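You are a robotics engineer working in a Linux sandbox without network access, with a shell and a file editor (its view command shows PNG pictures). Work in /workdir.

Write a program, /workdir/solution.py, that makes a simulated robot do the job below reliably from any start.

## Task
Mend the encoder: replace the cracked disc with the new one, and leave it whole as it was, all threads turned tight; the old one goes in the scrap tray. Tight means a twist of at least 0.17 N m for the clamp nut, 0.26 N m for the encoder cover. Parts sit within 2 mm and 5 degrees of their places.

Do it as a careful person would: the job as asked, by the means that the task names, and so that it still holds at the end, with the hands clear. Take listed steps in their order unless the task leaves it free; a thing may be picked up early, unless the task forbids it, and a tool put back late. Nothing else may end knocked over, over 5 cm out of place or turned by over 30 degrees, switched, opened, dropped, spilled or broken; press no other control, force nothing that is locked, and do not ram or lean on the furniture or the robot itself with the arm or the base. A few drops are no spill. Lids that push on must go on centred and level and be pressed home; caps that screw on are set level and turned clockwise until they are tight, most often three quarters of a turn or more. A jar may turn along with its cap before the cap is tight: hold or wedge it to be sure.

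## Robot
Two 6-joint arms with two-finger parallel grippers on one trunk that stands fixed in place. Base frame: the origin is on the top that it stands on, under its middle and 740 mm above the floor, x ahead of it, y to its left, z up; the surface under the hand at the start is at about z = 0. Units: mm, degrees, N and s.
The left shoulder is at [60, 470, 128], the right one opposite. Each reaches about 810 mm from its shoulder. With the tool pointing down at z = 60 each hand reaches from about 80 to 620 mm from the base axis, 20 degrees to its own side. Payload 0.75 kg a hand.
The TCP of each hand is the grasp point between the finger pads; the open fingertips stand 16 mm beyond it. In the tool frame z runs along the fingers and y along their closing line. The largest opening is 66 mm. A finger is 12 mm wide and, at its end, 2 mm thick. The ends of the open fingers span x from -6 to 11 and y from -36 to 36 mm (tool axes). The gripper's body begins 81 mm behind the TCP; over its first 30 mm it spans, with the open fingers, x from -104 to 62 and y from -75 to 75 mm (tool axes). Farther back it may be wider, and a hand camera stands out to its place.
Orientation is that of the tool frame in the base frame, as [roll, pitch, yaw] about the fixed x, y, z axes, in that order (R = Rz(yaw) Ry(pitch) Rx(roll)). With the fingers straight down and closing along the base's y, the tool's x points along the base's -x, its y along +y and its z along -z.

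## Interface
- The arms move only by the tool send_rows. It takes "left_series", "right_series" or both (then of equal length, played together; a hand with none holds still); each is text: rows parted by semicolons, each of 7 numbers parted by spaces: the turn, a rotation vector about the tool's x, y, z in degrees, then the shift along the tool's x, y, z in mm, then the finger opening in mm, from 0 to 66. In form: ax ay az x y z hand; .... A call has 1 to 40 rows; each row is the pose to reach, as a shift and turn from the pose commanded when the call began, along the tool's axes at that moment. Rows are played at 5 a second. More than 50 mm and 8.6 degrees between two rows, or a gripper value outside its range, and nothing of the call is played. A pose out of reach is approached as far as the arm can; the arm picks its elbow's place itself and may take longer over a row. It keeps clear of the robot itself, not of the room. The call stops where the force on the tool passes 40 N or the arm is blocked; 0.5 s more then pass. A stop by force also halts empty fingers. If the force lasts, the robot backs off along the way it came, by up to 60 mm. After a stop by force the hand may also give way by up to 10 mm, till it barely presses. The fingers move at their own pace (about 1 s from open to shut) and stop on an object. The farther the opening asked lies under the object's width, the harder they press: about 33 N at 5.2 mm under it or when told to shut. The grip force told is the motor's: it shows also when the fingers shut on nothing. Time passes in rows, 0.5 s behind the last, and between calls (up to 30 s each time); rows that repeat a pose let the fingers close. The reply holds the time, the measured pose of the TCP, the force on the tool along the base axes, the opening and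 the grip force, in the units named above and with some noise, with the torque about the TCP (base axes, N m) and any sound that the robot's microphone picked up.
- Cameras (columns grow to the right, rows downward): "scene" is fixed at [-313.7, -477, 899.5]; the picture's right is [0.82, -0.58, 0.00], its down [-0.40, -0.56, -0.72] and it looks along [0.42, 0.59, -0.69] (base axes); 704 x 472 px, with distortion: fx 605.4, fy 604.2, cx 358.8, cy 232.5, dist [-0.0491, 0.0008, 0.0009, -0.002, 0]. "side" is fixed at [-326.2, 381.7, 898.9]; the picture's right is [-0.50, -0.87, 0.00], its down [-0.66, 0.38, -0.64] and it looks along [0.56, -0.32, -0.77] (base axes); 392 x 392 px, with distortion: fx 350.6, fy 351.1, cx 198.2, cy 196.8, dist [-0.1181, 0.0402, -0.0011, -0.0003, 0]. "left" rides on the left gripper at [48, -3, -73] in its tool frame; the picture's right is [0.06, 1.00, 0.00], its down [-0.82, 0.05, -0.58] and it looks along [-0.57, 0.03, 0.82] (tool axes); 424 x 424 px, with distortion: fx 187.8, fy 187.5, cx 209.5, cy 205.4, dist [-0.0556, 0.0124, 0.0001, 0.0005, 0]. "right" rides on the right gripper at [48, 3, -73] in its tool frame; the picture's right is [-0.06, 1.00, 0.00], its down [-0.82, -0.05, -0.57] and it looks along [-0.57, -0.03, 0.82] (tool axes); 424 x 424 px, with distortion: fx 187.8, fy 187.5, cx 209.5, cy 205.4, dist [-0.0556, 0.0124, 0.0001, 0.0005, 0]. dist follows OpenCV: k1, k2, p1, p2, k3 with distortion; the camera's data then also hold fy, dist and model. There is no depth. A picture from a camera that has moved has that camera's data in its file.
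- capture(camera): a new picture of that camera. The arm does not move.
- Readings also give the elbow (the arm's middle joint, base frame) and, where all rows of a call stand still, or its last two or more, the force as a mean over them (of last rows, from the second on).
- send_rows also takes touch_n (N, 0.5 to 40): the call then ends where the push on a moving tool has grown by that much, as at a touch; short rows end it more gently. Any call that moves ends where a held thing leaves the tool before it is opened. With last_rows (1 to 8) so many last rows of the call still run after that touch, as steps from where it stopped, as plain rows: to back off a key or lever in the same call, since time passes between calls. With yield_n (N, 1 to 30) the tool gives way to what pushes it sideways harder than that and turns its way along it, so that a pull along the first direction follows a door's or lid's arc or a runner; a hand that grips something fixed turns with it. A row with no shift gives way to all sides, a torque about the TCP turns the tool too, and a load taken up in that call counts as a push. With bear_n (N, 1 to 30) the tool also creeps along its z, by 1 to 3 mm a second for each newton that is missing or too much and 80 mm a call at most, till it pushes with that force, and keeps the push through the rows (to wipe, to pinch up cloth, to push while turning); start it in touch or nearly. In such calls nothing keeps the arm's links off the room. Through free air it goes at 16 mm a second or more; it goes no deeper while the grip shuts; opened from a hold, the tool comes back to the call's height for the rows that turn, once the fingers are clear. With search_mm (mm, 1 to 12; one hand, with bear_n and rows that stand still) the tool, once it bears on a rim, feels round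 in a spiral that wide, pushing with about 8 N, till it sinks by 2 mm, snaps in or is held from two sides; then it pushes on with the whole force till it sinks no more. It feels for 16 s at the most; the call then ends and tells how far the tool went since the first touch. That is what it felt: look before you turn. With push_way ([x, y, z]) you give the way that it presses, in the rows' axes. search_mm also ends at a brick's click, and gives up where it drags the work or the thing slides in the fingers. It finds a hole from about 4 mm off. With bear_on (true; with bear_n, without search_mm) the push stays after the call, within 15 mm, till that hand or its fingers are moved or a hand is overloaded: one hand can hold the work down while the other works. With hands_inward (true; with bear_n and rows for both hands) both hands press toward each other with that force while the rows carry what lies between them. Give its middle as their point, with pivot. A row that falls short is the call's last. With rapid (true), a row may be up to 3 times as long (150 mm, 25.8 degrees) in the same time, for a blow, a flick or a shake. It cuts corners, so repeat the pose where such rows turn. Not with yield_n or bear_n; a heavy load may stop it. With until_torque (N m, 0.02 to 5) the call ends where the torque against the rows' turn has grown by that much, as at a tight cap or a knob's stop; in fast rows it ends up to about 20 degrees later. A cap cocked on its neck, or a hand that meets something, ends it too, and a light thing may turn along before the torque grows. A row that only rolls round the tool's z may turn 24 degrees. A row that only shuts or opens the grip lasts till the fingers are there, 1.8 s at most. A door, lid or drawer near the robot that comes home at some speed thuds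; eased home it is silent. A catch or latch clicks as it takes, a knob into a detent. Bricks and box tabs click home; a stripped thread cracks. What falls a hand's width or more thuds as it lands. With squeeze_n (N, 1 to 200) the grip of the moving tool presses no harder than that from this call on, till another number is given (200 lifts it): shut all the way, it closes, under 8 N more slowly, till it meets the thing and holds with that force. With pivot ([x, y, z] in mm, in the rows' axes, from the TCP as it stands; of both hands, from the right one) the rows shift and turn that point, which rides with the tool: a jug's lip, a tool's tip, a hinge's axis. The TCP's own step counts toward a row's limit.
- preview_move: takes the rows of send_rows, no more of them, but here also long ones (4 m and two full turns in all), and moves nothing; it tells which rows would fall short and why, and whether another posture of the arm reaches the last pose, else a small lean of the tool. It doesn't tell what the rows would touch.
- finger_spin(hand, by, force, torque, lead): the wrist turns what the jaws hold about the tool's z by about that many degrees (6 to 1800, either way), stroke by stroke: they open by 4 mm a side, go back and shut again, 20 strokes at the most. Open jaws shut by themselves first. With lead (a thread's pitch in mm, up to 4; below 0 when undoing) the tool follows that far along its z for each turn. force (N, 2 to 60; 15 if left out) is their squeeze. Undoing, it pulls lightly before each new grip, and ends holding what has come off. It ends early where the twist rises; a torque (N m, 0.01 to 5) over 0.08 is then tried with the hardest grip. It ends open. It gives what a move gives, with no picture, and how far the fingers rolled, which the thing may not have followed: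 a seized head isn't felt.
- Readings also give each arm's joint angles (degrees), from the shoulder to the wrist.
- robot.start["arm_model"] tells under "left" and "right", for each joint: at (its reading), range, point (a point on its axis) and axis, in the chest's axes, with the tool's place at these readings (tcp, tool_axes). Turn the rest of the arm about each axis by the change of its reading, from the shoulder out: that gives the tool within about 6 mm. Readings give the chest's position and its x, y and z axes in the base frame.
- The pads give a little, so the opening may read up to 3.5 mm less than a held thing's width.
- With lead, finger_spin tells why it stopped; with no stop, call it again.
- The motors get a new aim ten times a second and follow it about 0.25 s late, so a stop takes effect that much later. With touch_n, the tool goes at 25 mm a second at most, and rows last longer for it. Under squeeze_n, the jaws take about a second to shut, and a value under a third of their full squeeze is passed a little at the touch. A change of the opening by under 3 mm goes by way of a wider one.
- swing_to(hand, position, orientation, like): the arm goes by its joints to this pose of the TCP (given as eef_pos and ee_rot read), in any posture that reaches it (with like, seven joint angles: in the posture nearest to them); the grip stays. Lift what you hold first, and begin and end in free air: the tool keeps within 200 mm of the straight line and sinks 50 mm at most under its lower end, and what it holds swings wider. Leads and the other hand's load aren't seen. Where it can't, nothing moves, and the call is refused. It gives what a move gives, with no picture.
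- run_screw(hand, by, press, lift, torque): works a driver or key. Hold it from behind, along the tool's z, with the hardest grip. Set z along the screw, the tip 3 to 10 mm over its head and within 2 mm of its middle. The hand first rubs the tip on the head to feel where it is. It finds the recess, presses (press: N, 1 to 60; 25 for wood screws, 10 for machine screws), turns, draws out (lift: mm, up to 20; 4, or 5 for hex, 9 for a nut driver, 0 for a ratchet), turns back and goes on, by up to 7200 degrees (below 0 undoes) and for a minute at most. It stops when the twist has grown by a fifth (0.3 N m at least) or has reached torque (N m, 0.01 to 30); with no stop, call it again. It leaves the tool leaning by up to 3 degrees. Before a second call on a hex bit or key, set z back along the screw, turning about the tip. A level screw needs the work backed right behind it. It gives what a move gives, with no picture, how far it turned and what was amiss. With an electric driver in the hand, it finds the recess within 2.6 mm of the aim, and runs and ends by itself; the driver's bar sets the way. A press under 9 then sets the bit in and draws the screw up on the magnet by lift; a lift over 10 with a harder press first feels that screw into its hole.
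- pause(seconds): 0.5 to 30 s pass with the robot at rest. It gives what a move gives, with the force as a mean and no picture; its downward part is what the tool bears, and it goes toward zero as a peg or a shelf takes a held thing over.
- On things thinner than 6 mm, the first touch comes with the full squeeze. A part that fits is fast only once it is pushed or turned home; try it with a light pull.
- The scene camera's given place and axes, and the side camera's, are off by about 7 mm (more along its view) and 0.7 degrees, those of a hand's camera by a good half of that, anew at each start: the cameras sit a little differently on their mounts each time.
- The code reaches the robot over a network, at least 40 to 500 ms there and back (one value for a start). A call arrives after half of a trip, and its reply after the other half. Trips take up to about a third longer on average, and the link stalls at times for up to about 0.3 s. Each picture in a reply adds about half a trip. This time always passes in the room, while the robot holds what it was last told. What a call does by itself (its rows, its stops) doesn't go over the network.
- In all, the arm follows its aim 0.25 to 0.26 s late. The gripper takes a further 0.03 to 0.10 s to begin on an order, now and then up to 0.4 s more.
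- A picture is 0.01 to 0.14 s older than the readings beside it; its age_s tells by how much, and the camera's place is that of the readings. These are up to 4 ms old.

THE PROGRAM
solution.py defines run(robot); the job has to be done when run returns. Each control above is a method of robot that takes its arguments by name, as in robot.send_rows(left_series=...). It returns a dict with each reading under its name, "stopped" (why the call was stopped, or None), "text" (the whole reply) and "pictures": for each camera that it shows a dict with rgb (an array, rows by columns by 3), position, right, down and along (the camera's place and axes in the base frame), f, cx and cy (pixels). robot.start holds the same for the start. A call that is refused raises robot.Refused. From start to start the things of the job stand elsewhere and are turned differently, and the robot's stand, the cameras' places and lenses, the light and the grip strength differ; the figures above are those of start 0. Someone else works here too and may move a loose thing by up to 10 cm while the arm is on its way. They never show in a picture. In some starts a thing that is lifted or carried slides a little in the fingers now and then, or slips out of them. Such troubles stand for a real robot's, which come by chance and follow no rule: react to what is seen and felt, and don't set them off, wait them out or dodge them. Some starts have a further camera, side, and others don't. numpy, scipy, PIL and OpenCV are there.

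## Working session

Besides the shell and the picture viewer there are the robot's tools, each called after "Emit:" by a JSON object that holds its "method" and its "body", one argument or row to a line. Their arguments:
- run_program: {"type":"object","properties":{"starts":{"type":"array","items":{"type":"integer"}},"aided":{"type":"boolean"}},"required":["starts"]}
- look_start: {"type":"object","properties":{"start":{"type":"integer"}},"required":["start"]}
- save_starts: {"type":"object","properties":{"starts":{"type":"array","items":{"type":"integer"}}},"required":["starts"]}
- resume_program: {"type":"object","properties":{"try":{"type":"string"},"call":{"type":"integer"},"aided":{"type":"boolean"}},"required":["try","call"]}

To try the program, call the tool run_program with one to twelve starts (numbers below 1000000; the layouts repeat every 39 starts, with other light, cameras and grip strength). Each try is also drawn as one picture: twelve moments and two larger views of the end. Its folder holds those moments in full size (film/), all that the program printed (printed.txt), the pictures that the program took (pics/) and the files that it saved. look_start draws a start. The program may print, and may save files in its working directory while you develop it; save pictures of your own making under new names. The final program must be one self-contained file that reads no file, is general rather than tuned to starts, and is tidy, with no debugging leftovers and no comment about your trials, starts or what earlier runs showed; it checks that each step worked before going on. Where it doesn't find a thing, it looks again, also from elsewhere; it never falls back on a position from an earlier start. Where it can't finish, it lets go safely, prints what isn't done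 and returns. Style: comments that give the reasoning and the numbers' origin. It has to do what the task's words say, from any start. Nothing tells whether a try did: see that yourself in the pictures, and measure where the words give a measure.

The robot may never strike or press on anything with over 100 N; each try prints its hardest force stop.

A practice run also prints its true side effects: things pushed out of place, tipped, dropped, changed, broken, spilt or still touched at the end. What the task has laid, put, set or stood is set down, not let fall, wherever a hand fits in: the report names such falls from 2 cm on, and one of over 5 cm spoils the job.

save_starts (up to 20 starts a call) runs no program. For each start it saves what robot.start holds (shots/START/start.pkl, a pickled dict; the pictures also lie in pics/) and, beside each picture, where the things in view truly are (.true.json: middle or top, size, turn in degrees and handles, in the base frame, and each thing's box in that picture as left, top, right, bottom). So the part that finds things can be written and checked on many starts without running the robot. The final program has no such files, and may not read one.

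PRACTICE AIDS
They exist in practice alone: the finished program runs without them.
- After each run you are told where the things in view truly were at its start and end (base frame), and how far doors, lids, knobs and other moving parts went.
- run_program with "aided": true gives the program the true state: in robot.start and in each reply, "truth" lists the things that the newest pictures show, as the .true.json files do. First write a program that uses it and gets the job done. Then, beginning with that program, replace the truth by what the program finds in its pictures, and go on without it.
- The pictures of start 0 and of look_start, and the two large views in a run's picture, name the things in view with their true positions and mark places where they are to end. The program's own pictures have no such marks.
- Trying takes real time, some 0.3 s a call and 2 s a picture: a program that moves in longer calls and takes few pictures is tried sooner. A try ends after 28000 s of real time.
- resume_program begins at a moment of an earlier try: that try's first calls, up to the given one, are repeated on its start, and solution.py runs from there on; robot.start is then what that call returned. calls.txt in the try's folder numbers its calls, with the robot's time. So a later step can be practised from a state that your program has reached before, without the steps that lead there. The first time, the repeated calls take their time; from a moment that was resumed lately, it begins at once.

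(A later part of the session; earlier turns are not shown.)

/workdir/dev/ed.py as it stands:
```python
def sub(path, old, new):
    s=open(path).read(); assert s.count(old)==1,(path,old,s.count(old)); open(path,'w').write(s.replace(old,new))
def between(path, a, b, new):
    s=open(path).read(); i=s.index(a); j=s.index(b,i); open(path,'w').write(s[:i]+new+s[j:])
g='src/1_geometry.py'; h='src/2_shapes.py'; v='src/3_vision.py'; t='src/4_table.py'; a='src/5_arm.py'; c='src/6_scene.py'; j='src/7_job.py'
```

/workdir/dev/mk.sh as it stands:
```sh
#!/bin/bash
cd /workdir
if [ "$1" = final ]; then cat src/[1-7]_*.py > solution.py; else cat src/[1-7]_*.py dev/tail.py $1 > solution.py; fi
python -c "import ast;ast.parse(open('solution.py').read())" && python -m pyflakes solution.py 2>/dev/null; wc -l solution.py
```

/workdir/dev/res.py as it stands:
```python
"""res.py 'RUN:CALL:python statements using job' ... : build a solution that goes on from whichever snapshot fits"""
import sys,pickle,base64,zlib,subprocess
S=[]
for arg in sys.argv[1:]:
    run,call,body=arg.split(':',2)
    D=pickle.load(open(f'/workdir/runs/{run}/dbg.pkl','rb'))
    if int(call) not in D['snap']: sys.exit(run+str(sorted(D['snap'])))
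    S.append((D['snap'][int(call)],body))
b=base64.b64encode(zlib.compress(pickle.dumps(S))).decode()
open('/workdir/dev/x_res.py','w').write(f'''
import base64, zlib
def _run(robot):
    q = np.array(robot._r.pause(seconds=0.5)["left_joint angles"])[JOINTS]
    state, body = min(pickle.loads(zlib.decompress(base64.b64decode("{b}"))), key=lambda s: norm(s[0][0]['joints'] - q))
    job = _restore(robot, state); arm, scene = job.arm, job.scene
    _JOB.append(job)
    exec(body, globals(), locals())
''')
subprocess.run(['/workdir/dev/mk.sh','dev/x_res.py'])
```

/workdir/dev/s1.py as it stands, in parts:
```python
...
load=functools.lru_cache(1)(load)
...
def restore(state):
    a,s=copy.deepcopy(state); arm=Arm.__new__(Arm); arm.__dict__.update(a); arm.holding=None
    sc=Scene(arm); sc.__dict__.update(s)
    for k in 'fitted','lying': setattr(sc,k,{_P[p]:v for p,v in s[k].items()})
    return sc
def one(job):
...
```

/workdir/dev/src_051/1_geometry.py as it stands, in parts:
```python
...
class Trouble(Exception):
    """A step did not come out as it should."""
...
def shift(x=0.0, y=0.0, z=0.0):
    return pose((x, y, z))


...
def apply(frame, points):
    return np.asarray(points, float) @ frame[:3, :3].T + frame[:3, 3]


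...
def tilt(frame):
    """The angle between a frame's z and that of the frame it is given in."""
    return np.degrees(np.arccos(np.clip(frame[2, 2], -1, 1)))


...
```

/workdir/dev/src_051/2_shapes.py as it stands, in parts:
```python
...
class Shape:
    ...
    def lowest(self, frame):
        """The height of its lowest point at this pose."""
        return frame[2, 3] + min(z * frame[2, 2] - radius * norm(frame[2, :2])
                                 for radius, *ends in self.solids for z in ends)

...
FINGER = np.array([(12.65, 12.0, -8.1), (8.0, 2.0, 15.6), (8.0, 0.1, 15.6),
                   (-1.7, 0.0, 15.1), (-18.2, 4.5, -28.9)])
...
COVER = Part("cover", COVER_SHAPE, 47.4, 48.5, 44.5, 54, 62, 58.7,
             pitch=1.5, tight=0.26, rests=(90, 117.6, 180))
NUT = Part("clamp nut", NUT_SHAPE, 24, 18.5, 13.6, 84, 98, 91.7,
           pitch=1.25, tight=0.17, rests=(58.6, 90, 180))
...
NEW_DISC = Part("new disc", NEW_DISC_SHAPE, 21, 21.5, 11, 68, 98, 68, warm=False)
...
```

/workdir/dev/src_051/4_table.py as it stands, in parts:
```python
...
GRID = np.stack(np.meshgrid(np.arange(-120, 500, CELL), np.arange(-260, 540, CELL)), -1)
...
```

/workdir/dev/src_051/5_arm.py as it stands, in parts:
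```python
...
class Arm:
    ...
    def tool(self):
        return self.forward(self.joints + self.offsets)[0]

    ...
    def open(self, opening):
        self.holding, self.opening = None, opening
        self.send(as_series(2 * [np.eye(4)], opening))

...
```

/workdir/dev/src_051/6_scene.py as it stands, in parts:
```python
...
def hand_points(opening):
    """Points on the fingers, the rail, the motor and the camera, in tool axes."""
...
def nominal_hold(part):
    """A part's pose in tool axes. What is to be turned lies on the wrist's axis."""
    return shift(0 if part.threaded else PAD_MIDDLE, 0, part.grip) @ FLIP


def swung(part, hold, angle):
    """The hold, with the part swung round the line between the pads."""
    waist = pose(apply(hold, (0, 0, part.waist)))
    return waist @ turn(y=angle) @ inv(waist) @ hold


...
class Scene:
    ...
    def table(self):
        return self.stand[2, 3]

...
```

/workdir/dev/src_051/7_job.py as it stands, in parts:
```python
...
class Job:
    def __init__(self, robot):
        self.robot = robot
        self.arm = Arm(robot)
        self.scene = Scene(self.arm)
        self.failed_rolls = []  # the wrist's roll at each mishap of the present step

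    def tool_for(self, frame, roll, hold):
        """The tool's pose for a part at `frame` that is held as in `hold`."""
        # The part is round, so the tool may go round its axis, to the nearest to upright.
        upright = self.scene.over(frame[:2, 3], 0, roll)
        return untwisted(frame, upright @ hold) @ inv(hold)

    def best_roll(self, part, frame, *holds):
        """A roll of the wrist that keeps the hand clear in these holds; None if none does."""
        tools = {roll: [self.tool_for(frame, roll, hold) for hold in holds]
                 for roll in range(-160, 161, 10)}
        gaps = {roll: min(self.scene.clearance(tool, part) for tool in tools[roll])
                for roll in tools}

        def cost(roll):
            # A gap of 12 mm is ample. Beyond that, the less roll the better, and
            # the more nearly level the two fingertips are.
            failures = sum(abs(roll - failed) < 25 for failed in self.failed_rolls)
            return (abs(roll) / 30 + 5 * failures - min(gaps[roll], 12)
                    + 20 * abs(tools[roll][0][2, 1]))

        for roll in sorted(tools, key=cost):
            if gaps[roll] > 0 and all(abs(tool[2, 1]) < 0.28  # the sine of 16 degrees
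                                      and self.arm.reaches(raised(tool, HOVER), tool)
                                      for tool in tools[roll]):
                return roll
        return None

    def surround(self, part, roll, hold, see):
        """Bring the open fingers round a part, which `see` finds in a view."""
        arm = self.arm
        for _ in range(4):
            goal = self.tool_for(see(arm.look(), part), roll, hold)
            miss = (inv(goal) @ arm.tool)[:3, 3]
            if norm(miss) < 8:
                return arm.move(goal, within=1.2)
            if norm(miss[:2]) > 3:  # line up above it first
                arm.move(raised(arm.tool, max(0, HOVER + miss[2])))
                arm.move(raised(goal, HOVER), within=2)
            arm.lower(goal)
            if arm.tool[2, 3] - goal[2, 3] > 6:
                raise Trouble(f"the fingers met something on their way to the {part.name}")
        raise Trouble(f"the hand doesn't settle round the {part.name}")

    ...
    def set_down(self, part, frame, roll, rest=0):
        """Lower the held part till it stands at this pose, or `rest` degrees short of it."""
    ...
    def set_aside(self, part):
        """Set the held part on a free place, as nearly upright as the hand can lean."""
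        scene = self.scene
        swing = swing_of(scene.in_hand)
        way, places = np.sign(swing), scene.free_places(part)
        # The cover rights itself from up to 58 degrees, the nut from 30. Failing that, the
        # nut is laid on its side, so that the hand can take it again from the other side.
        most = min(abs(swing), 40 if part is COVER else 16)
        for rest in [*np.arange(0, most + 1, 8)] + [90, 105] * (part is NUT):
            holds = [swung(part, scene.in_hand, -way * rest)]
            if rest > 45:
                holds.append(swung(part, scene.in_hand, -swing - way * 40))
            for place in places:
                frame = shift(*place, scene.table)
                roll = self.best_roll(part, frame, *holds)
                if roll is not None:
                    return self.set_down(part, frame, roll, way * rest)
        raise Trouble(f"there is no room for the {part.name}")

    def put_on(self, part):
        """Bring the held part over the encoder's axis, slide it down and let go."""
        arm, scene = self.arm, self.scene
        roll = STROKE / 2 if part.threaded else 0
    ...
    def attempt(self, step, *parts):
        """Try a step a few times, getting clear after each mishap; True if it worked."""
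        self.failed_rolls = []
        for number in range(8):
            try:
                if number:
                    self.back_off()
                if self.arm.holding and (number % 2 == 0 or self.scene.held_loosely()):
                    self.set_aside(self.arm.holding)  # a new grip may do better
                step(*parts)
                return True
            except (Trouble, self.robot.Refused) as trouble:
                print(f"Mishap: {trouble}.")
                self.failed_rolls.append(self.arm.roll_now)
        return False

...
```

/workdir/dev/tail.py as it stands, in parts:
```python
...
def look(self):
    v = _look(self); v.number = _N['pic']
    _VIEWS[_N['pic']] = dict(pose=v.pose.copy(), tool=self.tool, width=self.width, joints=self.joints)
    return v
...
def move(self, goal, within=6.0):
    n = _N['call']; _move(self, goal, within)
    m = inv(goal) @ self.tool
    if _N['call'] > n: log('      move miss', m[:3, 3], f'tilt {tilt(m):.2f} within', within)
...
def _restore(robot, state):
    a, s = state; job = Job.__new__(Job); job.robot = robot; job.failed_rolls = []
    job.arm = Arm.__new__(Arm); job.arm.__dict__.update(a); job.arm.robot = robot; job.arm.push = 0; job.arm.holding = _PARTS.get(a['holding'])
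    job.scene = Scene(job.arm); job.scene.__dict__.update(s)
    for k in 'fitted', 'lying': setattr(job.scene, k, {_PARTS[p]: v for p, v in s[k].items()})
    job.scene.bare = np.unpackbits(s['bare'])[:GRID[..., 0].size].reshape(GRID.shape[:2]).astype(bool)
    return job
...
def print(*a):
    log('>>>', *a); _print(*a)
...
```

```bash
cd /workdir; cat src/5_arm.py
```

```text
# --------------------------------------------------------------------- arm

JOINTS = [0, 1, 3, 4, 5, 6]  # the third of the seven readings is no joint
# Friction lets each joint rest this far behind its command, as measured with
# small moves to and fro: up to 4 mm at the tool, each way.
PLAY = np.array([0.3, 0.52, 0.48, 0.12, 0.17, 0.3])
TRAVEL_HEIGHT = 170  # the open hand and the smaller parts pass 35 mm over the closed encoder
TRAVEL_REACH = 500   # farther out, the tool can't point down at that height
MAST_ROOM = 155      # the hand swings 110 mm wide; the mast, at the origin, takes 28
FLIP = turn(x=180)   # from a part's axes to those of a tool that points down on it


def off_mast(place, room=MAST_ROOM):
    """A place on the table's plane, pushed out from the mast if it lies too near."""
    return place * max(1, room / norm(place))


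class Arm:
    """The left arm, moved to true poses in spite of friction and wrong readings."""

    def __init__(self, robot):
        self.robot = robot
        start, model = robot.start, robot.start["arm_model"]["left"]
        chest = pose(start["chest position"], np.array(start["chest axes"]).T)
        self.pivots = apply(chest, model["point"])[JOINTS]
        self.axes = unit(np.array(model["axis"])[JOINTS] @ chest[:3, :3].T)
        self.limits = np.array(model["range"])[JOINTS]
        self.base = self.pivots[0, :2]
        self.first_joints = np.array(model["at"])[JOINTS]
        self.first_pose = read_pose(start, "left")
        self.joints = self.first_joints.copy()  # as read
        self.offsets = np.zeros(6)              # true less read
        self.slack = np.zeros(6)                # commanded less read
        self.told_mount = inv(self.first_pose) @ View(start["pictures"]["left"]).pose
        self.mount = self.told_mount            # the camera in tool axes
        self.opening = 66.0                     # as commanded
        self.width = start["left_gripper_width"]
        self.push = 0.0                         # N, upward on the tool
        self.holding = None

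    def forward(self, joints):
        """The tool's pose, and its change (mm, degrees) per degree of each joint."""
        chain, axes, pivots = np.eye(4), [], []
        for axis, pivot, turned in zip(self.axes, self.pivots,
                                       rotation(self.axes * (joints - self.first_joints)[:, None])):
            axes.append(chain[:3, :3] @ axis)
            pivots.append(apply(chain, pivot))
            chain = chain @ pose(pivot - turned @ pivot, turned)
        tool = chain @ self.first_pose
        return tool, np.c_[np.radians(np.cross(axes, tool[:3, 3] - pivots)), axes].T

    def inverse(self, goal, joints):
        """Newton's steps from these joints to the goal; None if it isn't reached."""
        for _ in range(40):
            tool, slope = self.forward(joints)
            miss = np.r_[goal[:3, 3] - tool[:3, 3], rotvec(goal[:3, :3] @ tool[:3, :3].T)]
            if abs(miss).max() < 0.01:
                return joints
            step = np.linalg.lstsq(slope, miss, rcond=1e-4)[0]
            joints = joints + step / max(1, abs(step).max() / 20)
        return None

    def solve(self, goal):
        """The readings at which the tool truly is at the goal, or None."""
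        bearing = heading(goal[:2, 3] - self.base)
        roll = (heading(goal[:2, 0]) - bearing) % 360 - 180
        # Start from the usual posture: elbow up, tool down.
        joints = self.inverse(goal, np.array([-bearing, 0, 100, 0, 80, roll]))
        if joints is None:
            return None
        joints = joints - self.offsets
        inside = (joints > self.limits[:, 0] + 2) & (joints < self.limits[:, 1] - 2)
        return joints if inside.all() else None

    @property
    def tool(self):
        return self.forward(self.joints + self.offsets)[0]

    @property
    def roll_now(self):
        return self.joints[5] + self.offsets[5]

    def facing(self, frame, roll):
        """The upright frame, spun so that a tool over it has its wrist at `roll`."""
        return untwisted(frame, turn(z=heading(frame[:2, 3] - self.base) + 180 + roll))

    def note(self, reading, near, asked=0.0):
        """Take in a pose reading; what was asked for and not done is slack.

        The pose is read more finely than the joints, which only tell the posture.
        """
        joints = self.inverse(reading, near)
        if joints is None:
            raise Trouble("the arm's reading fits no posture")
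        self.slack = np.clip(self.slack + asked - (joints - self.joints), -PLAY, PLAY)
        self.joints = joints

    def send(self, series, asked=0.0, **stops):
        reply = self.robot.send_rows(left_series=series, **stops)
        self.note(read_pose(reply, "left"), np.array(reply["left_joint angles"])[JOINTS], asked)
        self.width, self.push = reply["left_gripper_width"], reply["left_contact_force"][2]
        # The pads give by up to 3.5 mm; anything less is no longer the part.
        if self.holding and self.width < self.holding.width - 5:
            part, self.holding = self.holding, None
            raise Trouble(f"the {part.name} slipped out of the fingers")
        return reply

    def path(self, start, end, shares):
        """Joints at these shares of a way that arcs round the arm's base, clear of the mast."""
        ends = [self.forward(joints + self.offsets)[0][:3, 3] for joints in (start, end)]
        polar = np.array([(norm(p[:2] - self.base), heading(p[:2] - self.base), p[2],
                           min(norm(p[:2]), MAST_ROOM)) for p in ends])
        path = []
        for share in shares:
            rough = start + share * (end - start) + self.offsets
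            radius, bearing, z, room = polar[0] + share * (polar[1] - polar[0])
            place = off_mast(self.base + radius * rotation((0, 0, bearing))[:2, 0], room)
            exact = self.inverse(pose((*place, z), self.forward(rough)[0][:3, :3]), rough)
            path.append((rough if exact is None else exact) - self.offsets)
        return path

    def go(self, goal, pace=30, **stops):
        """One move, of up to `pace` mm a row. Returns why it stopped, if it did."""
        end = self.solve(goal)
        if end is None:
            raise Trouble("the arm can't reach there")
        between = inv(self.tool) @ goal
        # Easing in and out makes the fastest row 1.5 times the mean one.
        count = min(38, 1 + int(1.5 * max(norm(between[:3, 3]) / pace,
                                          abs(end - self.joints)[[0, 3, 4, 5]].sum() / 7)))
        shares = np.arange(1, count + 1) / count
        if not stops:
            shares = shares ** 2 * (3 - 2 * shares)
        # Each joint's command leads by its play, on the side it moves to. The
        # lead builds up over the first tenth of a degree, so noise doesn't flip it.
        start = self.joints + self.slack
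        last, slack, commands = self.joints, self.slack, []
        for joints in self.path(self.joints, end, shares):
            last, slack = joints, np.clip(slack + 8 * (joints - last), -PLAY, PLAY)
            commands.append(joints + slack)
        back = inv(self.forward(start)[0])
        steps = [back @ self.forward(command)[0] for command in commands]
        # Two rows of rest let the arm catch up before the reading.
        return self.send(as_series(steps + 2 * steps[-1:], self.opening),
                         commands[-1] - start, **stops)["stopped"]

    def move(self, goal, within=6.0):
        """Move through free air, and again until the tool is within so many mm.

        The joints stick and slip, so each try ends about 1 mm off, at random.
        """
        for _ in range(10):
            miss = inv(goal) @ self.tool
            if (norm(miss[:2, 3]) < within and abs(miss[2, 3]) < within + 0.7
                    and tilt(miss) < 1.2 and abs(heading(miss[:, 0])) < 5):
                break
            stopped = self.go(goal)
            # In free air, friction shows as an upward push of 5 N at most.
            if stopped or self.push > 15 or norm(goal[:3, 3] - self.tool[:3, 3]) > 25:
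                raise Trouble(f"the arm was held up: {stopped or 'something is in its way'}")

    def lower(self, goal, beyond=0.0):
        """Creep to the goal and so far below it, or to a touch on the way there."""
        touch = 8
        for _ in range(8):
            before = self.tool[2, 3]
            if not self.go(shift(z=-beyond) @ goal, pace=4, touch_n=touch):
                return
            # Friction alone can pass for a touch. Then the next try gets on; far out,
            # where friction shows as up to 10 N, it may need a higher mark for that.
            stalled = before - self.tool[2, 3] < 1
            if stalled and (touch > 8 or self.tool[2, 3] - goal[2, 3] < 5):
                return
            touch = 14 if stalled else 8

    def feel_down(self):
        """Bear on with 8 N, circling by up to 3 mm, till the held part sinks no more."""
        self.send(as_series(2 * [np.eye(4)], self.opening), bear_n=8, search_mm=3)
        self.slack = np.zeros(6)

    def overhead(self, tool):
        """The nearest pose at the height for travel where the wrist can roll freely."""
        place = tool[:2, 3]
        for _ in range(3):
            out = off_mast(place) - self.base
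            place = self.base + out * min(1, TRAVEL_REACH / norm(out))
        # The cover hangs lowest, and may slide by 20 mm more before it is lost.
        height = TRAVEL_HEIGHT + 20 * (self.holding is COVER)
        return pose((*place, max(tool[2, 3], height)), tool[:3, :3])

    def travel(self, goal):
        """Go up, across and down; a short way needs no detour."""
        end = self.solve(goal)
        if end is None:
            raise Trouble("the arm can't reach there")
        if norm(goal[:2, 3] - self.tool[:2, 3]) > 25 or abs(end[5] - self.joints[5]) > 25:
            self.move(self.overhead(self.tool))
            if abs(end[5] - self.joints[5]) > 60:
                self.roll(end[5] - self.joints[5])
            self.move(self.overhead(goal))
        self.move(goal)

    def reaches(self, above, goal):
        """Whether the arm gets from overhead to both poses, clear of the robot itself."""
        # The goal may yet turn out to lie some mm lower, or nearer to the arm's foot.
        nearer = shift(*8 * unit(self.base - goal[:2, 3]), -4) @ goal
        stations = [self.solve(tool) for tool in
                    (self.overhead(self.tool), self.overhead(above), above, goal, nearer)]
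        if any(joints is None for joints in stations):
            return False
        path = stations[:1] + self.path(*stations[:2], (0.25, 0.5, 0.75, 1)) + stations[2:]
        back = inv(self.forward(self.joints + self.slack)[0])
        series = as_series([back @ self.forward(joints)[0] for joints in path], self.opening)
        try:
            return "fall short" not in self.robot.preview_move(left_series=series)["text"]
        except self.robot.Refused:
            return False

    def roll(self, angle, rise=0.0, rest=0, **stops):
        """Turn the wrist alone; above 0 is anticlockwise as seen from above.

        Rows of rest at the end make the reading of the torque a mean.
        """
        count = int(np.ceil(abs(angle) / 20))
        shares = np.minimum(np.arange(1, count + rest + 1) / count, 1)
        series = ";".join(f"0 0 {-angle * share:.3f} 0 0 {-rise * share:.3f} {self.opening}"
                          for share in shares)
        asked = np.linalg.lstsq(self.forward(self.joints)[1], [0, 0, rise, 0, 0, 0], rcond=1e-4)[0]
        return self.send(series, asked + (0, 0, 0, 0, 0, angle), **stops)

    def open(self, opening):
        self.holding, self.opening = None, opening
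        self.send(as_series(2 * [np.eye(4)], opening))

    def close_on(self, part):
        """Shut with the full grip, and check that what is held is as wide as the part."""
        self.opening = 0.0
        for _ in range(2):  # the gripper now and then starts late
            self.send(as_series(3 * [np.eye(4)], 0))
            if self.width < part.width + 1.5:
                break
        if not -4 < self.width - part.width < 2.5:
            raise Trouble(f"the fingers missed the {part.name}")
        self.holding = part

    def look(self):
        """A picture of the hand camera, with the joints at which it was taken."""
        view = View(self.robot.capture(camera="left")["pictures"]["left"])
        self.note(view.pose @ inv(self.told_mount), self.joints)
        view.joints = self.joints
        view.pose = self.tool @ self.mount
        view.mask_fingers(self.tool, self.width)
        return view

    def find_mount(self):
        """Find how the camera sits on the hand, from the fingers in its pictures.

        It is told to about 4 mm and 0.4 degrees, and far worse along its view. With
        wide and with narrow jaws, the fingers stand against different backgrounds.
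        """
        fits, axes = [], self.told_mount[:3, :3]
        guesses = [shift(*far * axes[:, 2]) for far in (0, -20, 20)]
        for opening in 40, 66:
            self.open(opening)
            view = View(self.robot.capture(camera="left")["pictures"]["left"])
            view.pose = self.told_mount
            fits.append(locate(view, finger_shape(self.width), guesses, (11, 11, 10),
                               (4, 4, 9, 0.4, 0.4, 0.4), axes))
        good = [tool for tool, match in fits if match > 0.75]
        if good:
            mean = pose(np.mean([tool[:3, 3] for tool in good], 0),
                        rotation(np.mean([rotvec(tool[:3, :3]) for tool in good], 0)))
            self.mount = inv(mean) @ self.told_mount
        return bool(good)

    def calibrate(self, sightings):
        """Fit the joints' offsets to views of the encoder; returns its pose.

        A sighting is the joints as read and the encoder's pose in the camera.
        The encoder stands level, on the table, and the same for every view.
        """
        def stand(values):
            return shift(*values[6:9]) @ turn(z=values[9])

        def misses(values):
            result = []
            for joints, seen in sightings:
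                camera = self.forward(joints + values[:6])[0] @ self.mount
                miss = inv(stand(values)) @ camera @ seen
                # A fit is good to about 1/300 of its distance and 0.3 degrees.
                result += [apply(miss, (0, 0, 60)) - (0, 0, 60), rotvec(miss[:3, :3])]
                result[-2:] = result[-2] * 300 / norm(seen[:3, 3]), result[-1] / 0.3
            # The tool is read 2 to 6 degrees wrong, mostly at the light wrist joints.
            return np.concatenate(result + [values[:6] / (1, 1, 1, 2, 2, 4), values[8:9] / 3])

        joints, seen = sightings[-1]
        first = self.forward(joints + self.offsets)[0] @ self.mount @ seen
        values = least_squares(misses, np.r_[self.offsets, first[:3, 3], heading(first[:, 0])],
                               loss="soft_l1").x
        self.offsets = values[:6]
        return stand(values)


def park_right_arm(robot):
    """Move the right hand to its own side, if it hangs over the left one's work."""
    for _ in range(3):
        reply = robot.pause(seconds=0.5)
        tool = read_pose(reply, "right")
        if tool[1, 3] < -250:
            return
        # Stretched across, it can only rise as it draws in toward its shoulder.
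        places = np.linspace(tool[:3, 3], (230, -380, 300), 25)[1:]
        steps = [inv(tool) @ pose(place, tool[:3, :3]) for place in places]
        robot.send_rows(right_series=as_series(steps, np.clip(reply["right_gripper_width"], 0, 66)))
    raise Trouble("the right arm doesn't get out of the way")
```

```bash
cd /workdir; cat src/6_scene.py
```

```text
# ------------------------------------------------------------------- scene

# Places (radius, bearing) round the arm's base from which the hand camera sees
# all the table that the arm reaches; the fingertips pass over the leaflet.
LOOKOUTS = (180, -45), (180, -100), (320, -80), (440, -72)
LOOKOUT_HEIGHT = 295
HOVER = 45  # over a grip, the fingertips then clear the part by 20 mm or more
GOOD_MATCH = 0.5  # true fits have 0.7 or more of their outline on edges, false ones 0.3
FAIR_MATCH = 0.38  # enough where the place is known, or a nearer look will decide
SURE_MATCH = 0.85  # no other pose need be tried


def hand_points(opening):
    """Points on the fingers, the rail, the motor and the camera, in tool axes."""
    fingers = [(x, side * (opening / 2 + bulge), z) for side in (-1, 1)
               for z, bulge, *edges in ((15.5, 2, -2, 8), (0, 10, -8, 11), (-20, 17, -15, 15),
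                                        (-40, 25, -22, 19), (-60, 32, -28, 23)) for x in edges]
    rail = [(x, y, -81) for x in (-30, 30) for y in range(-75, 76, 25)]
    motor = [(x, y, z) for x in (-104, -80, -55) for y in (-25, 0, 25) for z in (-81, -135)]
    camera = [(x, y, -58) for x in (40, 62) for y in (-22, 0, 22)]
    return np.array(fingers + rail + motor + camera, float)


def nominal_hold(part):
    """A part's pose in tool axes. What is to be turned lies on the wrist's axis."""
    return shift(0 if part.threaded else PAD_MIDDLE, 0, part.grip) @ FLIP


def swung(part, hold, angle):
    """The hold, with the part swung round the line between the pads."""
    waist = pose(apply(hold, (0, 0, part.waist)))
    return waist @ turn(y=angle) @ inv(waist) @ hold


def swing_of(hold):
    return np.degrees(np.arctan2(-hold[0, 2], -hold[2, 2]))


class Scene:
    """Where things are, and the looking that keeps this true."""

    def __init__(self, arm):
        self.arm = arm
        self.stand = None    # the encoder as the arm was calibrated on it
        self.encoder = None  # the encoder as last seen from close by
        self.leaflet = self.tray = self.carrier = self.bare = None
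        self.fitted = {part: part.seat for part in (OLD_DISC, NUT, COVER)}  # heights
        self.lying = {}      # the poses of loose parts
        self.gripped = None  # the held part's pose in tool axes when the fingers shut,
        self.in_hand = None  # and as last seen

    @property
    def table(self):
        return self.stand[2, 3]

    def over(self, place, height, roll=0):
        return self.arm.facing(shift(*place, height), roll) @ FLIP

    def lookouts(self, roll=0):
        return [self.over(self.arm.base + radius * rotation((0, 0, bearing))[:2, 0],
                          LOOKOUT_HEIGHT, roll) for radius, bearing in LOOKOUTS]

    def look_from(self, tool):
        self.arm.travel(tool)
        return self.arm.look()

    def survey(self):
        """Find the encoder, calibrate the arm on it, and map the table."""
        arm, views, sightings = self.arm, [], []

        def sight(tool):
            view = self.look_from(tool)
            views.append(view)
            _, place = peaks(ring_votes(view, CLOSED_ENCODER, 0), 1)[0]
            # The plate is square, so a quarter turn of guesses covers all.
            guesses = [shift(*place) @ turn(z=angle) for angle in (0, -36, -18, 18, 36)]
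            frame, match = locate(view, CLOSED_ENCODER, guesses, (10, 10, 20),
                                  (30, 30, 30, 5, 5, 30))
            if match > 0.6:
                sightings.append((view.joints, inv(view.pose) @ frame))

        for roll in 0, 40, -40:
            if not sightings:
                for tool in self.lookouts(roll):
                    sight(tool)
        if not sightings:
            raise Trouble("the encoder is not to be seen")
        # Close views from three sides tell the wrist's offsets apart.
        place = arm.calibrate(sightings)[:2, 3]
        for roll in 90, -30, -150:
            sight(self.over(place, TRAVEL_HEIGHT, roll))
        self.stand = self.encoder = arm.calibrate(sightings)
        for view in views:
            view.pose = arm.forward(view.joints + arm.offsets)[0] @ arm.mount
        views = views[:-3]
        self.leaflet = find_leaflet(views, self.table)
        self.tray = find_colour(views, is_red, self.table + 14, 62)
        self.carrier = find_colour(views, is_blue, self.table + 6, 38)
        self.bare = bare_table(views, self.table)
        frame, match = max((self.spot(view, NEW_DISC) for view in views), key=lambda fit: fit[1])
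        if match > FAIR_MATCH:
            self.lying[NEW_DISC] = frame

    def in_front(self, but=None):
        """The round things that may hide others, with their poses."""
        things = [(part.shape, self.encoder @ shift(z=z))
                  for part, z in self.fitted.items() if part is not but]
        if self.arm.holding not in (None, but, *self.fitted):
            things.append((self.arm.holding.shape, self.arm.tool @ self.in_hand))
        return things

    def see_encoder(self, view):
        expected = pose(self.encoder[:3, 3], self.stand[:3, :3])
        hiding = self.in_front() + [(BOARD, self.encoder)]
        frame, match = locate(view, HOUSING, [expected], (6, 6, 6), (3, 3, 3, 0.4, 0.4, 1),
                              covered_by=hiding)
        if match < GOOD_MATCH:
            raise Trouble("the encoder doesn't show clearly")
        # Parts that sit on the axis show 0.5 mm beyond it, as seen from the camera.
        self.encoder = shift(*-0.5 * self.arm.tool[:3, 0]) @ frame

    def measure_height(self, view, part, least=GOOD_MATCH):
        """Measure how high a part sits on the encoder's axis; False if it doesn't show."""
        self.see_encoder(view)
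        frame, match = locate(view, part.shape, [self.encoder @ shift(z=self.fitted[part])],
                              (1.5, 1.5, 8), (0.4, 0.4, 5, 0.5, 0.5, 0.01))
        if match > least:
            self.fitted[part] = (inv(self.encoder) @ frame)[2, 3]
        return match > least

    def see_fitted(self, view, part):
        """A fitted part's pose. If glare hides it, the housing and its last height tell."""
        self.measure_height(view, part, FAIR_MATCH)
        return self.encoder @ shift(z=self.fitted[part])

    def see_held(self, view):
        """Measure the held part's pose, for it may have slid; False if it doesn't show."""
        part, tool = self.arm.holding, self.arm.tool
        # The pads centre it and square it across their closing line, tool y. It can
        # only slide toward their tips, and swing round the place where they press.
        changes = [(slide, swing) for slide in np.arange(0, part.height - part.grip + TIP, 9)
                   for swing in (0, -8, 8, -16, 16, -24, 24, -32, 32)[:5 if slide else 9]]
        if abs(swing_of(self.gripped)) > 30:  # too little of its outline shows to tell them apart
            del changes[1:]
        fits = []
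        for slide, swing in changes:
            guess = tool @ shift(z=slide) @ swung(part, self.gripped, swing)
            frame, match = locate(view, part.shape, [guess], (5, 2, 7),
                                  (3, 1, 3, 1, 3 if swing else 1, 0.01), tool[:3, :3])
            # A round part looks much alike either way, so a change must fit clearly better.
            fits.append((match - 0.08 * bool(swing) - abs(swing) / 400 - slide / 200, frame))
        match, frame = max(fits, key=lambda fit: fit[0])
        if match > FAIR_MATCH:
            self.in_hand = inv(tool) @ frame
        return match > FAIR_MATCH

    def held_loosely(self):
        """Whether the part has slid too far for the fingers to press it home."""
        slid = apply(self.in_hand - self.gripped, (0, 0, self.arm.holding.waist))
        return norm(slid) > 6 or abs(swing_of(self.in_hand)) > 22

    def fit_lying(self, view, part, frame, span):
        """Fit a loose part within `span` of this pose; returns the pose and its match."""
        on_side = 45 < tilt(frame) < 135
        guesses, doubt = [frame], (1, 1, 12 if on_side else 0.01)
        if not part.threaded:  # a disc may lean on something by 15 degrees
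            doubt = 8, 8, 0.01
            guesses += [shift(*frame[:2, 3], self.table + 6) @ turn(z=angle) @ turn(x=11)
                        @ turn(z=-angle) for angle in range(0, 360, 60)]
        hiding = self.in_front() + [(HOUSING, self.encoder), (ARM_FOOT, shift(*self.arm.base))]
        frame, match = locate(view, replace(part.shape, plain=part.threaded), guesses,
                              (span, span, 8), (span + 4, span + 4, 4, *doubt), covered_by=hiding)
        taken = [(at[:2, 3], other.radius) for other, at in self.lying.items() if other is not part]
        taken.append((self.encoder[:2, 3], 64))
        middle = part.middle(frame)
        if (any(norm(middle[:2] - place) < radius for place, radius in taken)
                or sample(view.open, view.project(middle)) < 0.5  # a sliver fits anything
                or looks_warm(view, part, frame) != part.warm):
            return frame, 0.0
        # Of so many poses on its side, one may fit fairly well by chance.
        return frame, match - 0.1 * on_side

    def best_fit(self, view, part, known, places, span):
        """The best fit of a part, in its known pose or lying anyhow near these places."""
        fits = [(None, 0.0)]
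        if known is not None:
            frame, match = self.fit_lying(view, part, known, 6)
            if match > SURE_MATCH:
                return frame, match
            # From above, only its bore tells which end of the nut is up: a change
            # of mind needs a clearly better fit.
            fits.append((frame, match + 0.06 * (match > GOOD_MATCH)))
        fits += [self.fit_lying(view, part, frame, span)
                 for place in places for frame in part.resting_poses(place, self.table)]
        return max(fits, key=lambda fit: fit[1])

    def see_lying(self, view, part):
        known = self.lying[part]
        frame, match = self.best_fit(view, part, known, [part.middle(known)[:2]], 6)
        if match < GOOD_MATCH:
            raise Trouble(f"the {part.name} is no longer where it was")
        self.lying[part] = frame
        if tilt(inv(known) @ frame) > 25:
            raise Misjudged(f"the {part.name} doesn't lie as it seemed to")
        return frame

    def spot(self, view, part, known=None):
        """The best fit of a part anywhere on the table in this view."""
        votes = ring_votes(view, part.shape, self.table)
        votes[self.off_table()] = -1
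        for other, frame in self.lying.items():
            if other is not part:
                votes[norm(GRID - frame[:2, 3], axis=2) < other.radius] = -1
        places = [place for vote, place in peaks(votes, 3) if vote > 0.1]
        # The rings of a toppled part vote for a place up to 2/3 of its radius off.
        return self.best_fit(view, part, known, places, 0.65 * part.radius if part.rests else 6)

    def lose(self, part):
        """Give a part up for missing from the encoder; the search for it begins there."""
        self.lying[part] = self.encoder @ shift(z=self.fitted.pop(part))

    def back_on_axis(self, view, part):
        """Whether a part that slipped over the encoder has slid back onto it."""
        self.fitted[part] = part.loose
        if not self.measure_height(view, part):
            del self.fitted[part]
        return part in self.fitted

    def find(self, part):
        """Look for a loose part where it last was, and then all over the table."""
        def leads():
            if part in self.lying:
                yield self.lying.pop(part)
            for tool in self.lookouts(0) + self.lookouts(50) + self.lookouts(-50):
                frame, match = self.spot(self.look_from(tool), part)
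                if match > FAIR_MATCH:
                    yield frame

        for lead in leads():
            # From up here the nut is 20 pixels wide; at the second look a fair fit has to do.
            for roll, least in (0, GOOD_MATCH), (40, FAIR_MATCH):
                view = self.look_from(self.arm.overhead(self.over(lead[:2, 3], 0, roll)))
                if norm(lead[:2, 3] - self.encoder[:2, 3]) < 50 and self.back_on_axis(view, part):
                    return
                frame, match = self.spot(view, part, lead)
                if match > least:
                    self.lying[part] = frame
                    return
                if match > FAIR_MATCH:
                    lead = frame
        raise Trouble(f"the {part.name} is not to be seen")

    def find_tray(self):
        """Look at the tray past the old disc, until it shows where it is expected."""
        def leads():
            for _ in range(2):
                if self.tray is not None:
                    yield self.tray
            for bearing in -75, -90, -62:
                yield self.arm.base + 560 * rotation((0, 0, bearing))[:2, 0]
                if self.tray is not None:
                    yield self.tray

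        for place in leads():
            # The camera sees freely along the fingers; leaning out, they reach.
            view = self.look_from(self.over(place, self.table) @ turn(y=-30) @ shift(-40, 0, -210))
            if self.arm.holding:
                view.mask(self.arm.holding.shape, self.arm.tool @ self.in_hand)
            else:
                view.mask(OLD_DISC.shape, self.lying[OLD_DISC])
            self.tray = find_colour([view], is_red, self.table + 14, 62)
            if self.tray is not None and norm(self.tray - place) < 25:
                return
        raise Trouble("the scrap tray is not to be seen")

    def off_table(self):
        """The map's cells under the leaflet, the robot, and the encoder with its brass gland."""
        cells = np.dstack([GRID, np.full(GRID.shape[:2], self.table)])
        taken = self.from_leaflet(cells) < 0
        for place, radius in (self.encoder[:2, 3], 64), ((0, 0), 50), (self.arm.base, 80):
            taken |= norm(GRID - place, axis=2) < radius
        return taken

    def from_leaflet(self, points):
        """How far points are from the leaflet's face; below 0 inside it."""
        if self.leaflet is None:
            return np.full(points.shape[:-1], np.inf)
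        x, y, z = np.moveaxis(apply(inv(self.leaflet), points), -1, 0)
        # Its middle is only roughly known along its foot, hence the extra width.
        return np.maximum(0.9 * (0.5 * z - x), abs(y) - LEAFLET_WIDTH / 2 - 40)

    def obstacles(self, but):
        """Upright cylinders round all that stands about: place, radius, top."""
        things = [((0, 0), 50, 60), ((0, 0), 28, 600),                # the robot's mast
                  (self.arm.base, 105, 12), (self.arm.base, 55, 130),  # the arm's foot
                  (self.encoder[:2, 3], 64, 35), (self.encoder[:2, 3], 50, 54),  # gland, body
                  (self.encoder[:2, 3], 35, 71), (self.encoder[:2, 3], 13, 111)]  # disc, nut
        if self.carrier is not None:
            things += [(self.carrier, 39, 6), (self.carrier, 11, 22)]  # plate and peg
        if self.tray is not None and but is not OLD_DISC:
            things.append((self.tray, 82, 24))
        return things + [(frame[:2, 3], part.radius, part.height)
                         for part, frame in self.lying.items() if part is not but]

    def clearance(self, tool, part):
        """The least gap between the hand and other things than this part."""
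        local = hand_points(part.opening if self.arm.holding else self.arm.opening)
        points = apply(tool, local)
        gaps = [np.maximum(norm(points[:, :2] - place, axis=1) - radius,
                           points[:, 2] - self.table - top)
                for place, radius, top in self.obstacles(part)]
        gaps.append((abs(apply(inv(self.encoder), points)) - (PLATE, PLATE, 6)).max(1))
        # Only the fingertips are meant to come near the table, whose height is 2 mm unsure.
        over_table = points[:, 2] - self.table + np.where(local[:, 2] < 0, -8, 2)
        return np.min(gaps + [self.from_leaflet(points), np.where(over_table < 0, over_table, 99)])

    def free_places(self, part):
        """Places for a part on bare table, with room round it, near ones first."""
        free = self.bare & ~self.off_table()
        for place, radius, _ in self.obstacles(part) + [(self.encoder[:2, 3], 88, 6)]:  # the plate
            free &= norm(GRID - place, axis=2) > radius
        room = cv2.distanceTransform(np.uint8(free), cv2.DIST_L2, 5) * CELL - part.radius
        # Nearer its base or its mast the arm is in its own way; 25 mm of room
        # is ample for the fingers and the map's errors.
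        reach = norm(GRID - self.arm.base, axis=2)
        handy = (reach > 190) & (reach < 480) & (norm(GRID, axis=2) > 125) & (room > 10)
        score = (np.minimum(room, 25) + 0.1 * np.minimum(norm(GRID, axis=2), 190)
                 + 0.1 * np.minimum(reach, 230) - 0.03 * norm(GRID - self.encoder[:2, 3], axis=2))
        return [place for value, place in peaks(np.where(handy, score, -np.inf), 12)
                if np.isfinite(value)]
```

```bash
cd /workdir; cat > /tmp/e1.py <<'EOF'
exec(open('dev/ed.py').read())
# 1. set_aside
between(j, '''        # The cover rights itself from up to 58''', '''        raise Trouble(f"there is no room''', '''        # The cover rights itself from up to 58 degrees, the nut from 30. Failing that, the
        # nut is laid on its side, so that the hand can take it again from the other side.
        # The last resort is to let go of the part as it hangs.
        most = min(abs(swing), 40 if part is COVER else 16)
        sideways = [90, 105] * (part is NUT)
        for rest in [*np.arange(0, most + 1, 8), *sideways, abs(swing)]:
            holds = [swung(part, scene.in_hand, -way * rest)]
            if rest in sideways:
                holds.append(swung(part, scene.in_hand, -swing - way * 40))
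            # If the tips stand out below the part, it is they that meet the table.
            tips = apply(inv(holds[0]), FINGER)[:, 2].min()
            for place in places:
                frame = shift(*place, scene.table - min(tips, 0))
                roll = self.best_roll(part, frame, *holds)
                if roll is not None:
                    return self.set_down(part, frame, roll, way * rest)
''')
# 2. surround
sub(j, '''            goal = self.tool_for(see(arm.look(), part), roll, hold)
            miss = (inv(goal) @ arm.tool)[:3, 3]
            if norm(miss) < 8:
                return arm.move(goal, within=1.2)
''', '''            frame = see(arm.look(), part)
            goal = self.tool_for(frame, roll, hold)
            miss = (inv(goal) @ arm.tool)[:3, 3]
            if norm(miss) < 8:
                if tilt(frame) > 45:
                    # By a toppled part the tips may stand on the table already. Within
                    # 5 mm of it, they go no lower than they have felt their way.
                    room = (apply(goal, hand_points(arm.opening))[:, 2].min()
                            - part.shape.lowest(frame))
                    goal[2, 3] += np.clip(arm.tool[2, 3] + 1 - goal[2, 3], 0, max(0, 5 - room))
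                return arm.move(goal, within=1.2)
''')
# 3. failed rolls
sub(j, '''        self.failed_rolls = []  # the wrist's roll at each mishap of the present step
''', '''        self.last_roll = 0      # the roll of the wrist that was chosen last,
        self.failed_rolls = []  # and what that was at each mishap of the present step
''')
sub(j, '''                                      for tool in tools[roll]):
                return roll
''', '''                                      for tool in tools[roll]):
                self.last_roll = roll
                return roll
''')
sub(j, "self.failed_rolls.append(self.arm.roll_now)", "self.failed_rolls.append(self.last_roll)")
sub('dev/tail.py', "job.failed_rolls = []\n", "job.failed_rolls = []; job.last_roll = 0\n")
EOF
python /tmp/e1.py && dev/mk.sh && awk 'length>100' src/*.py | wc -l; cat dev/off.py; ls runs | tail -20
```

```text
1811 solution.py
0
"""offline helpers"""
import pickle,sys,glob,numpy as np
src=''.join(open(f).read() for f in sorted(glob.glob('/workdir/src/[1-7]_*.py')))
exec(src)
np.set_printoptions(precision=2, suppress=True, linewidth=200)
def load(run):
    return pickle.load(open(f'/workdir/runs/{run}/dbg.pkl','rb'))
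def view_of(D,n):
    v=View(D['pics'][n]); r=D['views'][n]; v.pose=r['pose'].copy(); v.mask_fingers(r['tool'],r['width']); v.tool=r['tool']; return v
PARTS=dict(COVER=COVER,NUT=NUT,DISC=NEW_DISC,OLD=OLD_DISC)
045_start110
045_start111
046_start105
047_start105
048_start1
049_start30
050_start24
051_start200
051_start201
051_start202
051_start203
051_start204
051_start205
051_start206
051_start207
051_start208
051_start209
051_start210
051_start211
052_start201
```

```bash
cd /workdir; cat > /tmp/t1.py <<'EOF'
import sys
sys.argv=sys.argv[:1]
src1=open('/workdir/dev/s1.py').read().split('def one(job)')[0]
exec(src1)
D=load('052_start201')
print(sorted(D['snap']))
class R:
    class Refused(Exception): pass
    def preview_move(s,**k): return {'text':''}
call=max(c for c in D['snap'] if c<=218)
for part in NUT,COVER,NEW_DISC:
  for swing in (0,24,-32,40,60,90):
    out=[]
    for slide in (-6,0,6,12):
        sc=restore(D['snap'][call]); sc.bare=np.unpackbits(sc.bare)[:GRID[...,0].size].reshape(GRID.shape[:2]).astype(bool)
        job=Job.__new__(Job); job.robot=R(); job.arm=sc.arm; job.scene=sc; job.failed_rolls=[]; job.arm.robot=job.robot
        job.arm.holding=part; job.arm.opening=0
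        sc.fitted.pop(part,None)
        sc.gripped=nominal_hold(part); sc.in_hand=shift(z=slide)@swung(part,nominal_hold(part),swing)
        job.set_down=lambda p,f,r,rest: out.append((slide,f[:3,3].round().tolist(),r,float(rest)))
        try: job.set_aside(part)
        except Trouble as e: out.append((slide,'NONE'))
    print(part.name,swing,out,flush=True)
EOF
time python /tmp/t1.py
```

```text
[0, 20, 49, 52, 53, 62, 121, 124, 125, 135, 143, 150, 167, 170, 180, 183, 202, 209, 216, 218, 219, 221, 236, 239, 243, 254, 257, 261, 269, 272, 276, 283, 286, 290, 303, 306, 310, 317, 320, 324, 332]
clamp nut 0 [(-6, [212.0, 260.0, -2.0], 0, 0.0), (0, [212.0, 260.0, -5.0], 0, 0.0), (6, [212.0, 260.0, -5.0], 0, 0.0), (12, [212.0, 260.0, -5.0], 0, 0.0)]
clamp nut 24 [(-6, [212.0, 260.0, -0.0], 0, 0.0), (0, [212.0, 260.0, -5.0], 0, 0.0), (6, [212.0, 260.0, -5.0], 0, 0.0), (12, [212.0, 260.0, -5.0], 0, 0.0)]
clamp nut -32 [(-6, [212.0, 260.0, -4.0], 90, -0.0), (0, [212.0, 260.0, -5.0], 90, -0.0), (6, [212.0, 260.0, -5.0], 90, -0.0), (12, [212.0, 260.0, -5.0], 10, -0.0)]
clamp nut 40 [(-6, [212.0, 260.0, -1.0], 0, 0.0), (0, [212.0, 260.0, -5.0], 0, 0.0), (6, [212.0, 260.0, -5.0], 0, 0.0), (12, [212.0, 260.0, -5.0], 0, 0.0)]
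clamp nut 60 [(-6, [212.0, 260.0, -1.0], 0, 16.0), (0, [212.0, 260.0, -5.0], 0, 16.0), (6, [212.0, 260.0, -5.0], 0, 16.0), (12, [212.0, 260.0, -5.0], 20, 8.0)]
clamp nut 90 [(-6, [212.0, 260.0, -2.0], 100, 90.0), (0, [212.0, 260.0, -5.0], 100, 90.0), (6, [212.0, 260.0, -5.0], 100, 90.0), (12, [212.0, 260.0, -5.0], 100, 90.0)]
cover 0 [(-6, [42.0, 186.0, -5.0], 0, 0.0), (0, [42.0, 186.0, -5.0], 0, 0.0), (6, [42.0, 186.0, -5.0], 0, 0.0), (12, [42.0, 186.0, -5.0], 0, 0.0)]
cover 24 [(-6, [42.0, 186.0, -5.0], 0, 0.0), (0, [42.0, 186.0, -5.0], 0, 0.0), (6, [42.0, 186.0, -5.0], 0, 0.0), (12, [42.0, 186.0, -5.0], 0, 0.0)]
cover -32 [(-6, [42.0, 186.0, -5.0], 10, -0.0), (0, [42.0, 186.0, -5.0], 20, -0.0), (6, [42.0, 186.0, -5.0], 20, -0.0), (12, [42.0, 186.0, -5.0], 20, -0.0)]
cover 40 [(-6, [42.0, 186.0, -5.0], 0, 0.0), (0, [42.0, 186.0, -5.0], 0, 0.0), (6, [42.0, 186.0, -5.0], 0, 0.0), (12, [42.0, 186.0, -5.0], 0, 0.0)]
cover 60 [(-6, [42.0, 186.0, -5.0], 0, 0.0), (0, [42.0, 186.0, -5.0], 10, 0.0), (6, [42.0, 186.0, -5.0], -10, 0.0), (12, [42.0, 186.0, -5.0], -10, 0.0)]
cover 90 [(-6, [42.0, 186.0, -5.0], -30, 24.0), (0, [42.0, 186.0, -5.0], -30, 24.0), (6, [42.0, 186.0, -5.0], -30, 24.0), (12, [42.0, 186.0, -5.0], -30, 24.0)]
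new disc 0 [(-6, [272.0, 256.0, -5.0], -10, 0.0), (0, [272.0, 256.0, -5.0], 0, 0.0), (6, [272.0, 256.0, -5.0], 0, 0.0), (12, [272.0, 256.0, -5.0], 0, 0.0)]
new disc 24 [(-6, [272.0, 256.0, -4.0], 0, 0.0), (0, [272.0, 256.0, -5.0], 0, 0.0), (6, [272.0, 256.0, -5.0], 0, 0.0), (12, [272.0, 256.0, -5.0], 0, 0.0)]
new disc -32 [(-6, [272.0, 256.0, -4.0], 130, -0.0), (0, [272.0, 256.0, -5.0], 130, -0.0), (6, [272.0, 256.0, -5.0], 130, -0.0), (12, [272.0, 256.0, -5.0], -40, -0.0)]
new disc 40 [(-6, [272.0, 256.0, -4.0], 0, 0.0), (0, [272.0, 256.0, -5.0], 10, 0.0), (6, [272.0, 256.0, -5.0], 0, 0.0), (12, [272.0, 256.0, -5.0], 0, 0.0)]
new disc 60 [(-6, [272.0, 256.0, -4.0], 0, 16.0), (0, [272.0, 256.0, -5.0], 10, 16.0), (6, [272.0, 256.0, -5.0], -30, 8.0), (12, [272.0, 256.0, -5.0], 20, 8.0)]
new disc 90 [(-6, [272.0, 256.0, -5.0], -10, 89.99999999999999), (0, [272.0, 256.0, -5.0], 0, 89.99999999999999), (6, [272.0, 256.0, -5.0], 0, 89.99999999999999), (12, [272.0, 256.0, -5.0], 0, 89.99999999999999)]
real	0m14.103s
user	0m12.780s
sys	0m1.418s
```

```bash
cd /workdir; grep -n "===\|>>>" runs/052_start201/log.txt | sed -n 14,40p | cut -c1-160; python dev/res.py "052_start201:218:print(job.attempt(job.fit, NUT)); print(job.attempt(job.fit, COVER)); print(job.attempt(job.withdraw))"
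```

```text
266:=== lift old disc [ 3.   0.  21.5] (call 143)
280:=== set_down old disc [224.63 -71.5   -0.94] 0 (call 150)
312:=== fetch new disc (call 167)
317:=== pick_up new disc  (call 170)
334:=== lift new disc [ 3.   0.  21.5] (call 180)
341:=== put_on new disc (call 183)
381:=== fetch clamp nut (call 202)
392:=== pick_up clamp nut  (call 209)
403:=== lift clamp nut [ 0.   0.  18.5] (call 216)
408:>>> Mishap: the clamp nut slipped out of the fingers.
409:=== back_off (call 218)
411:=== fetch clamp nut (call 219)
414:=== turn_up clamp nut (call 221)
415:=== pick_up clamp nut  (call 221)
435:>>> Mishap: the arm was held up: something is in its way.
436:=== back_off (call 236)
440:=== fetch clamp nut (call 239)
446:=== turn_up clamp nut (call 243)
447:=== pick_up clamp nut  (call 243)
463:>>> Mishap: the arm was held up: something is in its way.
464:=== back_off (call 254)
468:=== fetch clamp nut (call 257)
474:=== turn_up clamp nut (call 261)
475:=== pick_up clamp nut  (call 261)
487:>>> Mishap: the fingers met something on their way to the clamp nut.
488:=== back_off (call 269)
492:=== fetch clamp nut (call 272)
1819 solution.py
```

Emit:
{"method": "resume_program", "body": {
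  "try": "runs/052_start201",
  "call": 218,
  "aided": true
}}

```text
start 201: the program ran to its end; ended at 921 s after 282 calls; force stops 1, the hardest at 48 N; side effects: none; picture: runs/053_start201/film.png
truly, at the start (base frame, mm): new disc middle [190.0, 371.0, 17.0], turned 167.0 degrees; encoder cover middle [175.0, 140.0, 82.0], turned -90.0 degrees; encoder scrap top [215.0, -90.0, 4.0], turned -90.0 degrees; card tray left back ear middle [234.0, -558.0, 2.0], turned to 0.0 degrees (shut 90.0, open 0.0); disc carrier middle [217.0, 393.0, 11.0], turned -64.0 degrees; card tray left inner wall middle [145.0, -488.0, 2.0], turned to 0.0 degrees (shut 90.0, open 0.0); leaflet middle [474.0, -680.0, 133.0], turned -90.0 degrees; card tray left wall top middle [145.0, -520.0, 2.0], turned to 0.0 degrees (shut 90.0, open 0.0); card tray left outer wall middle [145.0, -552.0, 2.0], turned to 0.0 degrees (shut 90.0, open 0.0); card tray back wall middle [236.0, -680.0, 2.0], turned to 0.0 degrees (shut 90.0, open 0.0); card tray middle [145.0, -680.0, 2.0], turned -90.0 degrees; blue impeller middle [50.0, -320.0, 23.0], turned -79.0 degrees; red impeller middle [320.0, -770.0, 23.0], turned -90.0 degrees; leaflet middle [401.0, 87.0, 133.0], turned -95.0 degrees
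truly, at the end (base frame, mm): new disc middle [175.0, 140.0, 76.0], turned 114.0 degrees; encoder cover middle [175.0, 140.0, 82.0], turned 24.0 degrees; cracked disc middle [214.0, -74.0, 12.0], turned -92.0 degrees; encoder scrap top [215.0, -90.0, 4.0], turned -90.0 degrees; disc carrier middle [217.0, 393.0, 11.0], turned -64.0 degrees; card tray left back ear middle [234.0, -558.0, 2.0], turned to 0.0 degrees (shut 90.0, open 0.0); card tray left inner wall middle [145.0, -488.0, 2.0], turned to 0.0 degrees (shut 90.0, open 0.0); leaflet middle [474.0, -680.0, 133.0], turned -90.0 degrees; card tray left wall top middle [145.0, -520.0, 2.0], turned to 0.0 degrees (shut 90.0, open 0.0); card tray left outer wall middle [145.0, -552.0, 2.0], turned to 0.0 degrees (shut 90.0, open 0.0); card tray back wall middle [236.0, -680.0, 2.0], turned to 0.0 degrees (shut 90.0, open 0.0); leaflet middle [401.0, 87.0, 133.0], turned -95.0 degrees; card tray middle [145.0, -680.0, 2.0], turned -90.0 degrees; blue impeller middle [50.0, -320.0, 23.0], turned -79.0 degrees; red impeller middle [320.0, -770.0, 23.0], turned -90.0 degrees
truly, parts that move: card tray left back ear turns from 90 (shut) to 0 (open) degrees: 0 at the start, 0 to 0 on the way, 0 at the end; card tray left inner wall turns from 90 (shut) to 0 (open) degrees: 0 at the start, 0 to 0 on the way, 0 at the end; card tray left wall top turns from 90 (shut) to 0 (open) degrees: 0 at the start, 0 to 0 on the way, 0 at the end; card tray left outer wall turns from 90 (shut) to 0 (open) degrees: 0 at the start, 0 to 0 on the way, 0 at the end; card tray back wall turns from 90 (shut) to 0 (open) degrees: 0 at the start, 0 to 0 on the way, 0 at the end
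Mishap: the clamp nut is no longer where it was.
Mishap: the arm was held up: something is in its way.
Mishap: the clamp nut is no longer where it was.
The clamp nut is turned to 0.27 N m.
True
The cover is turned to 0.53 N m.
True
True
calls 281 pics 50 time 921.3 cpu 23
```

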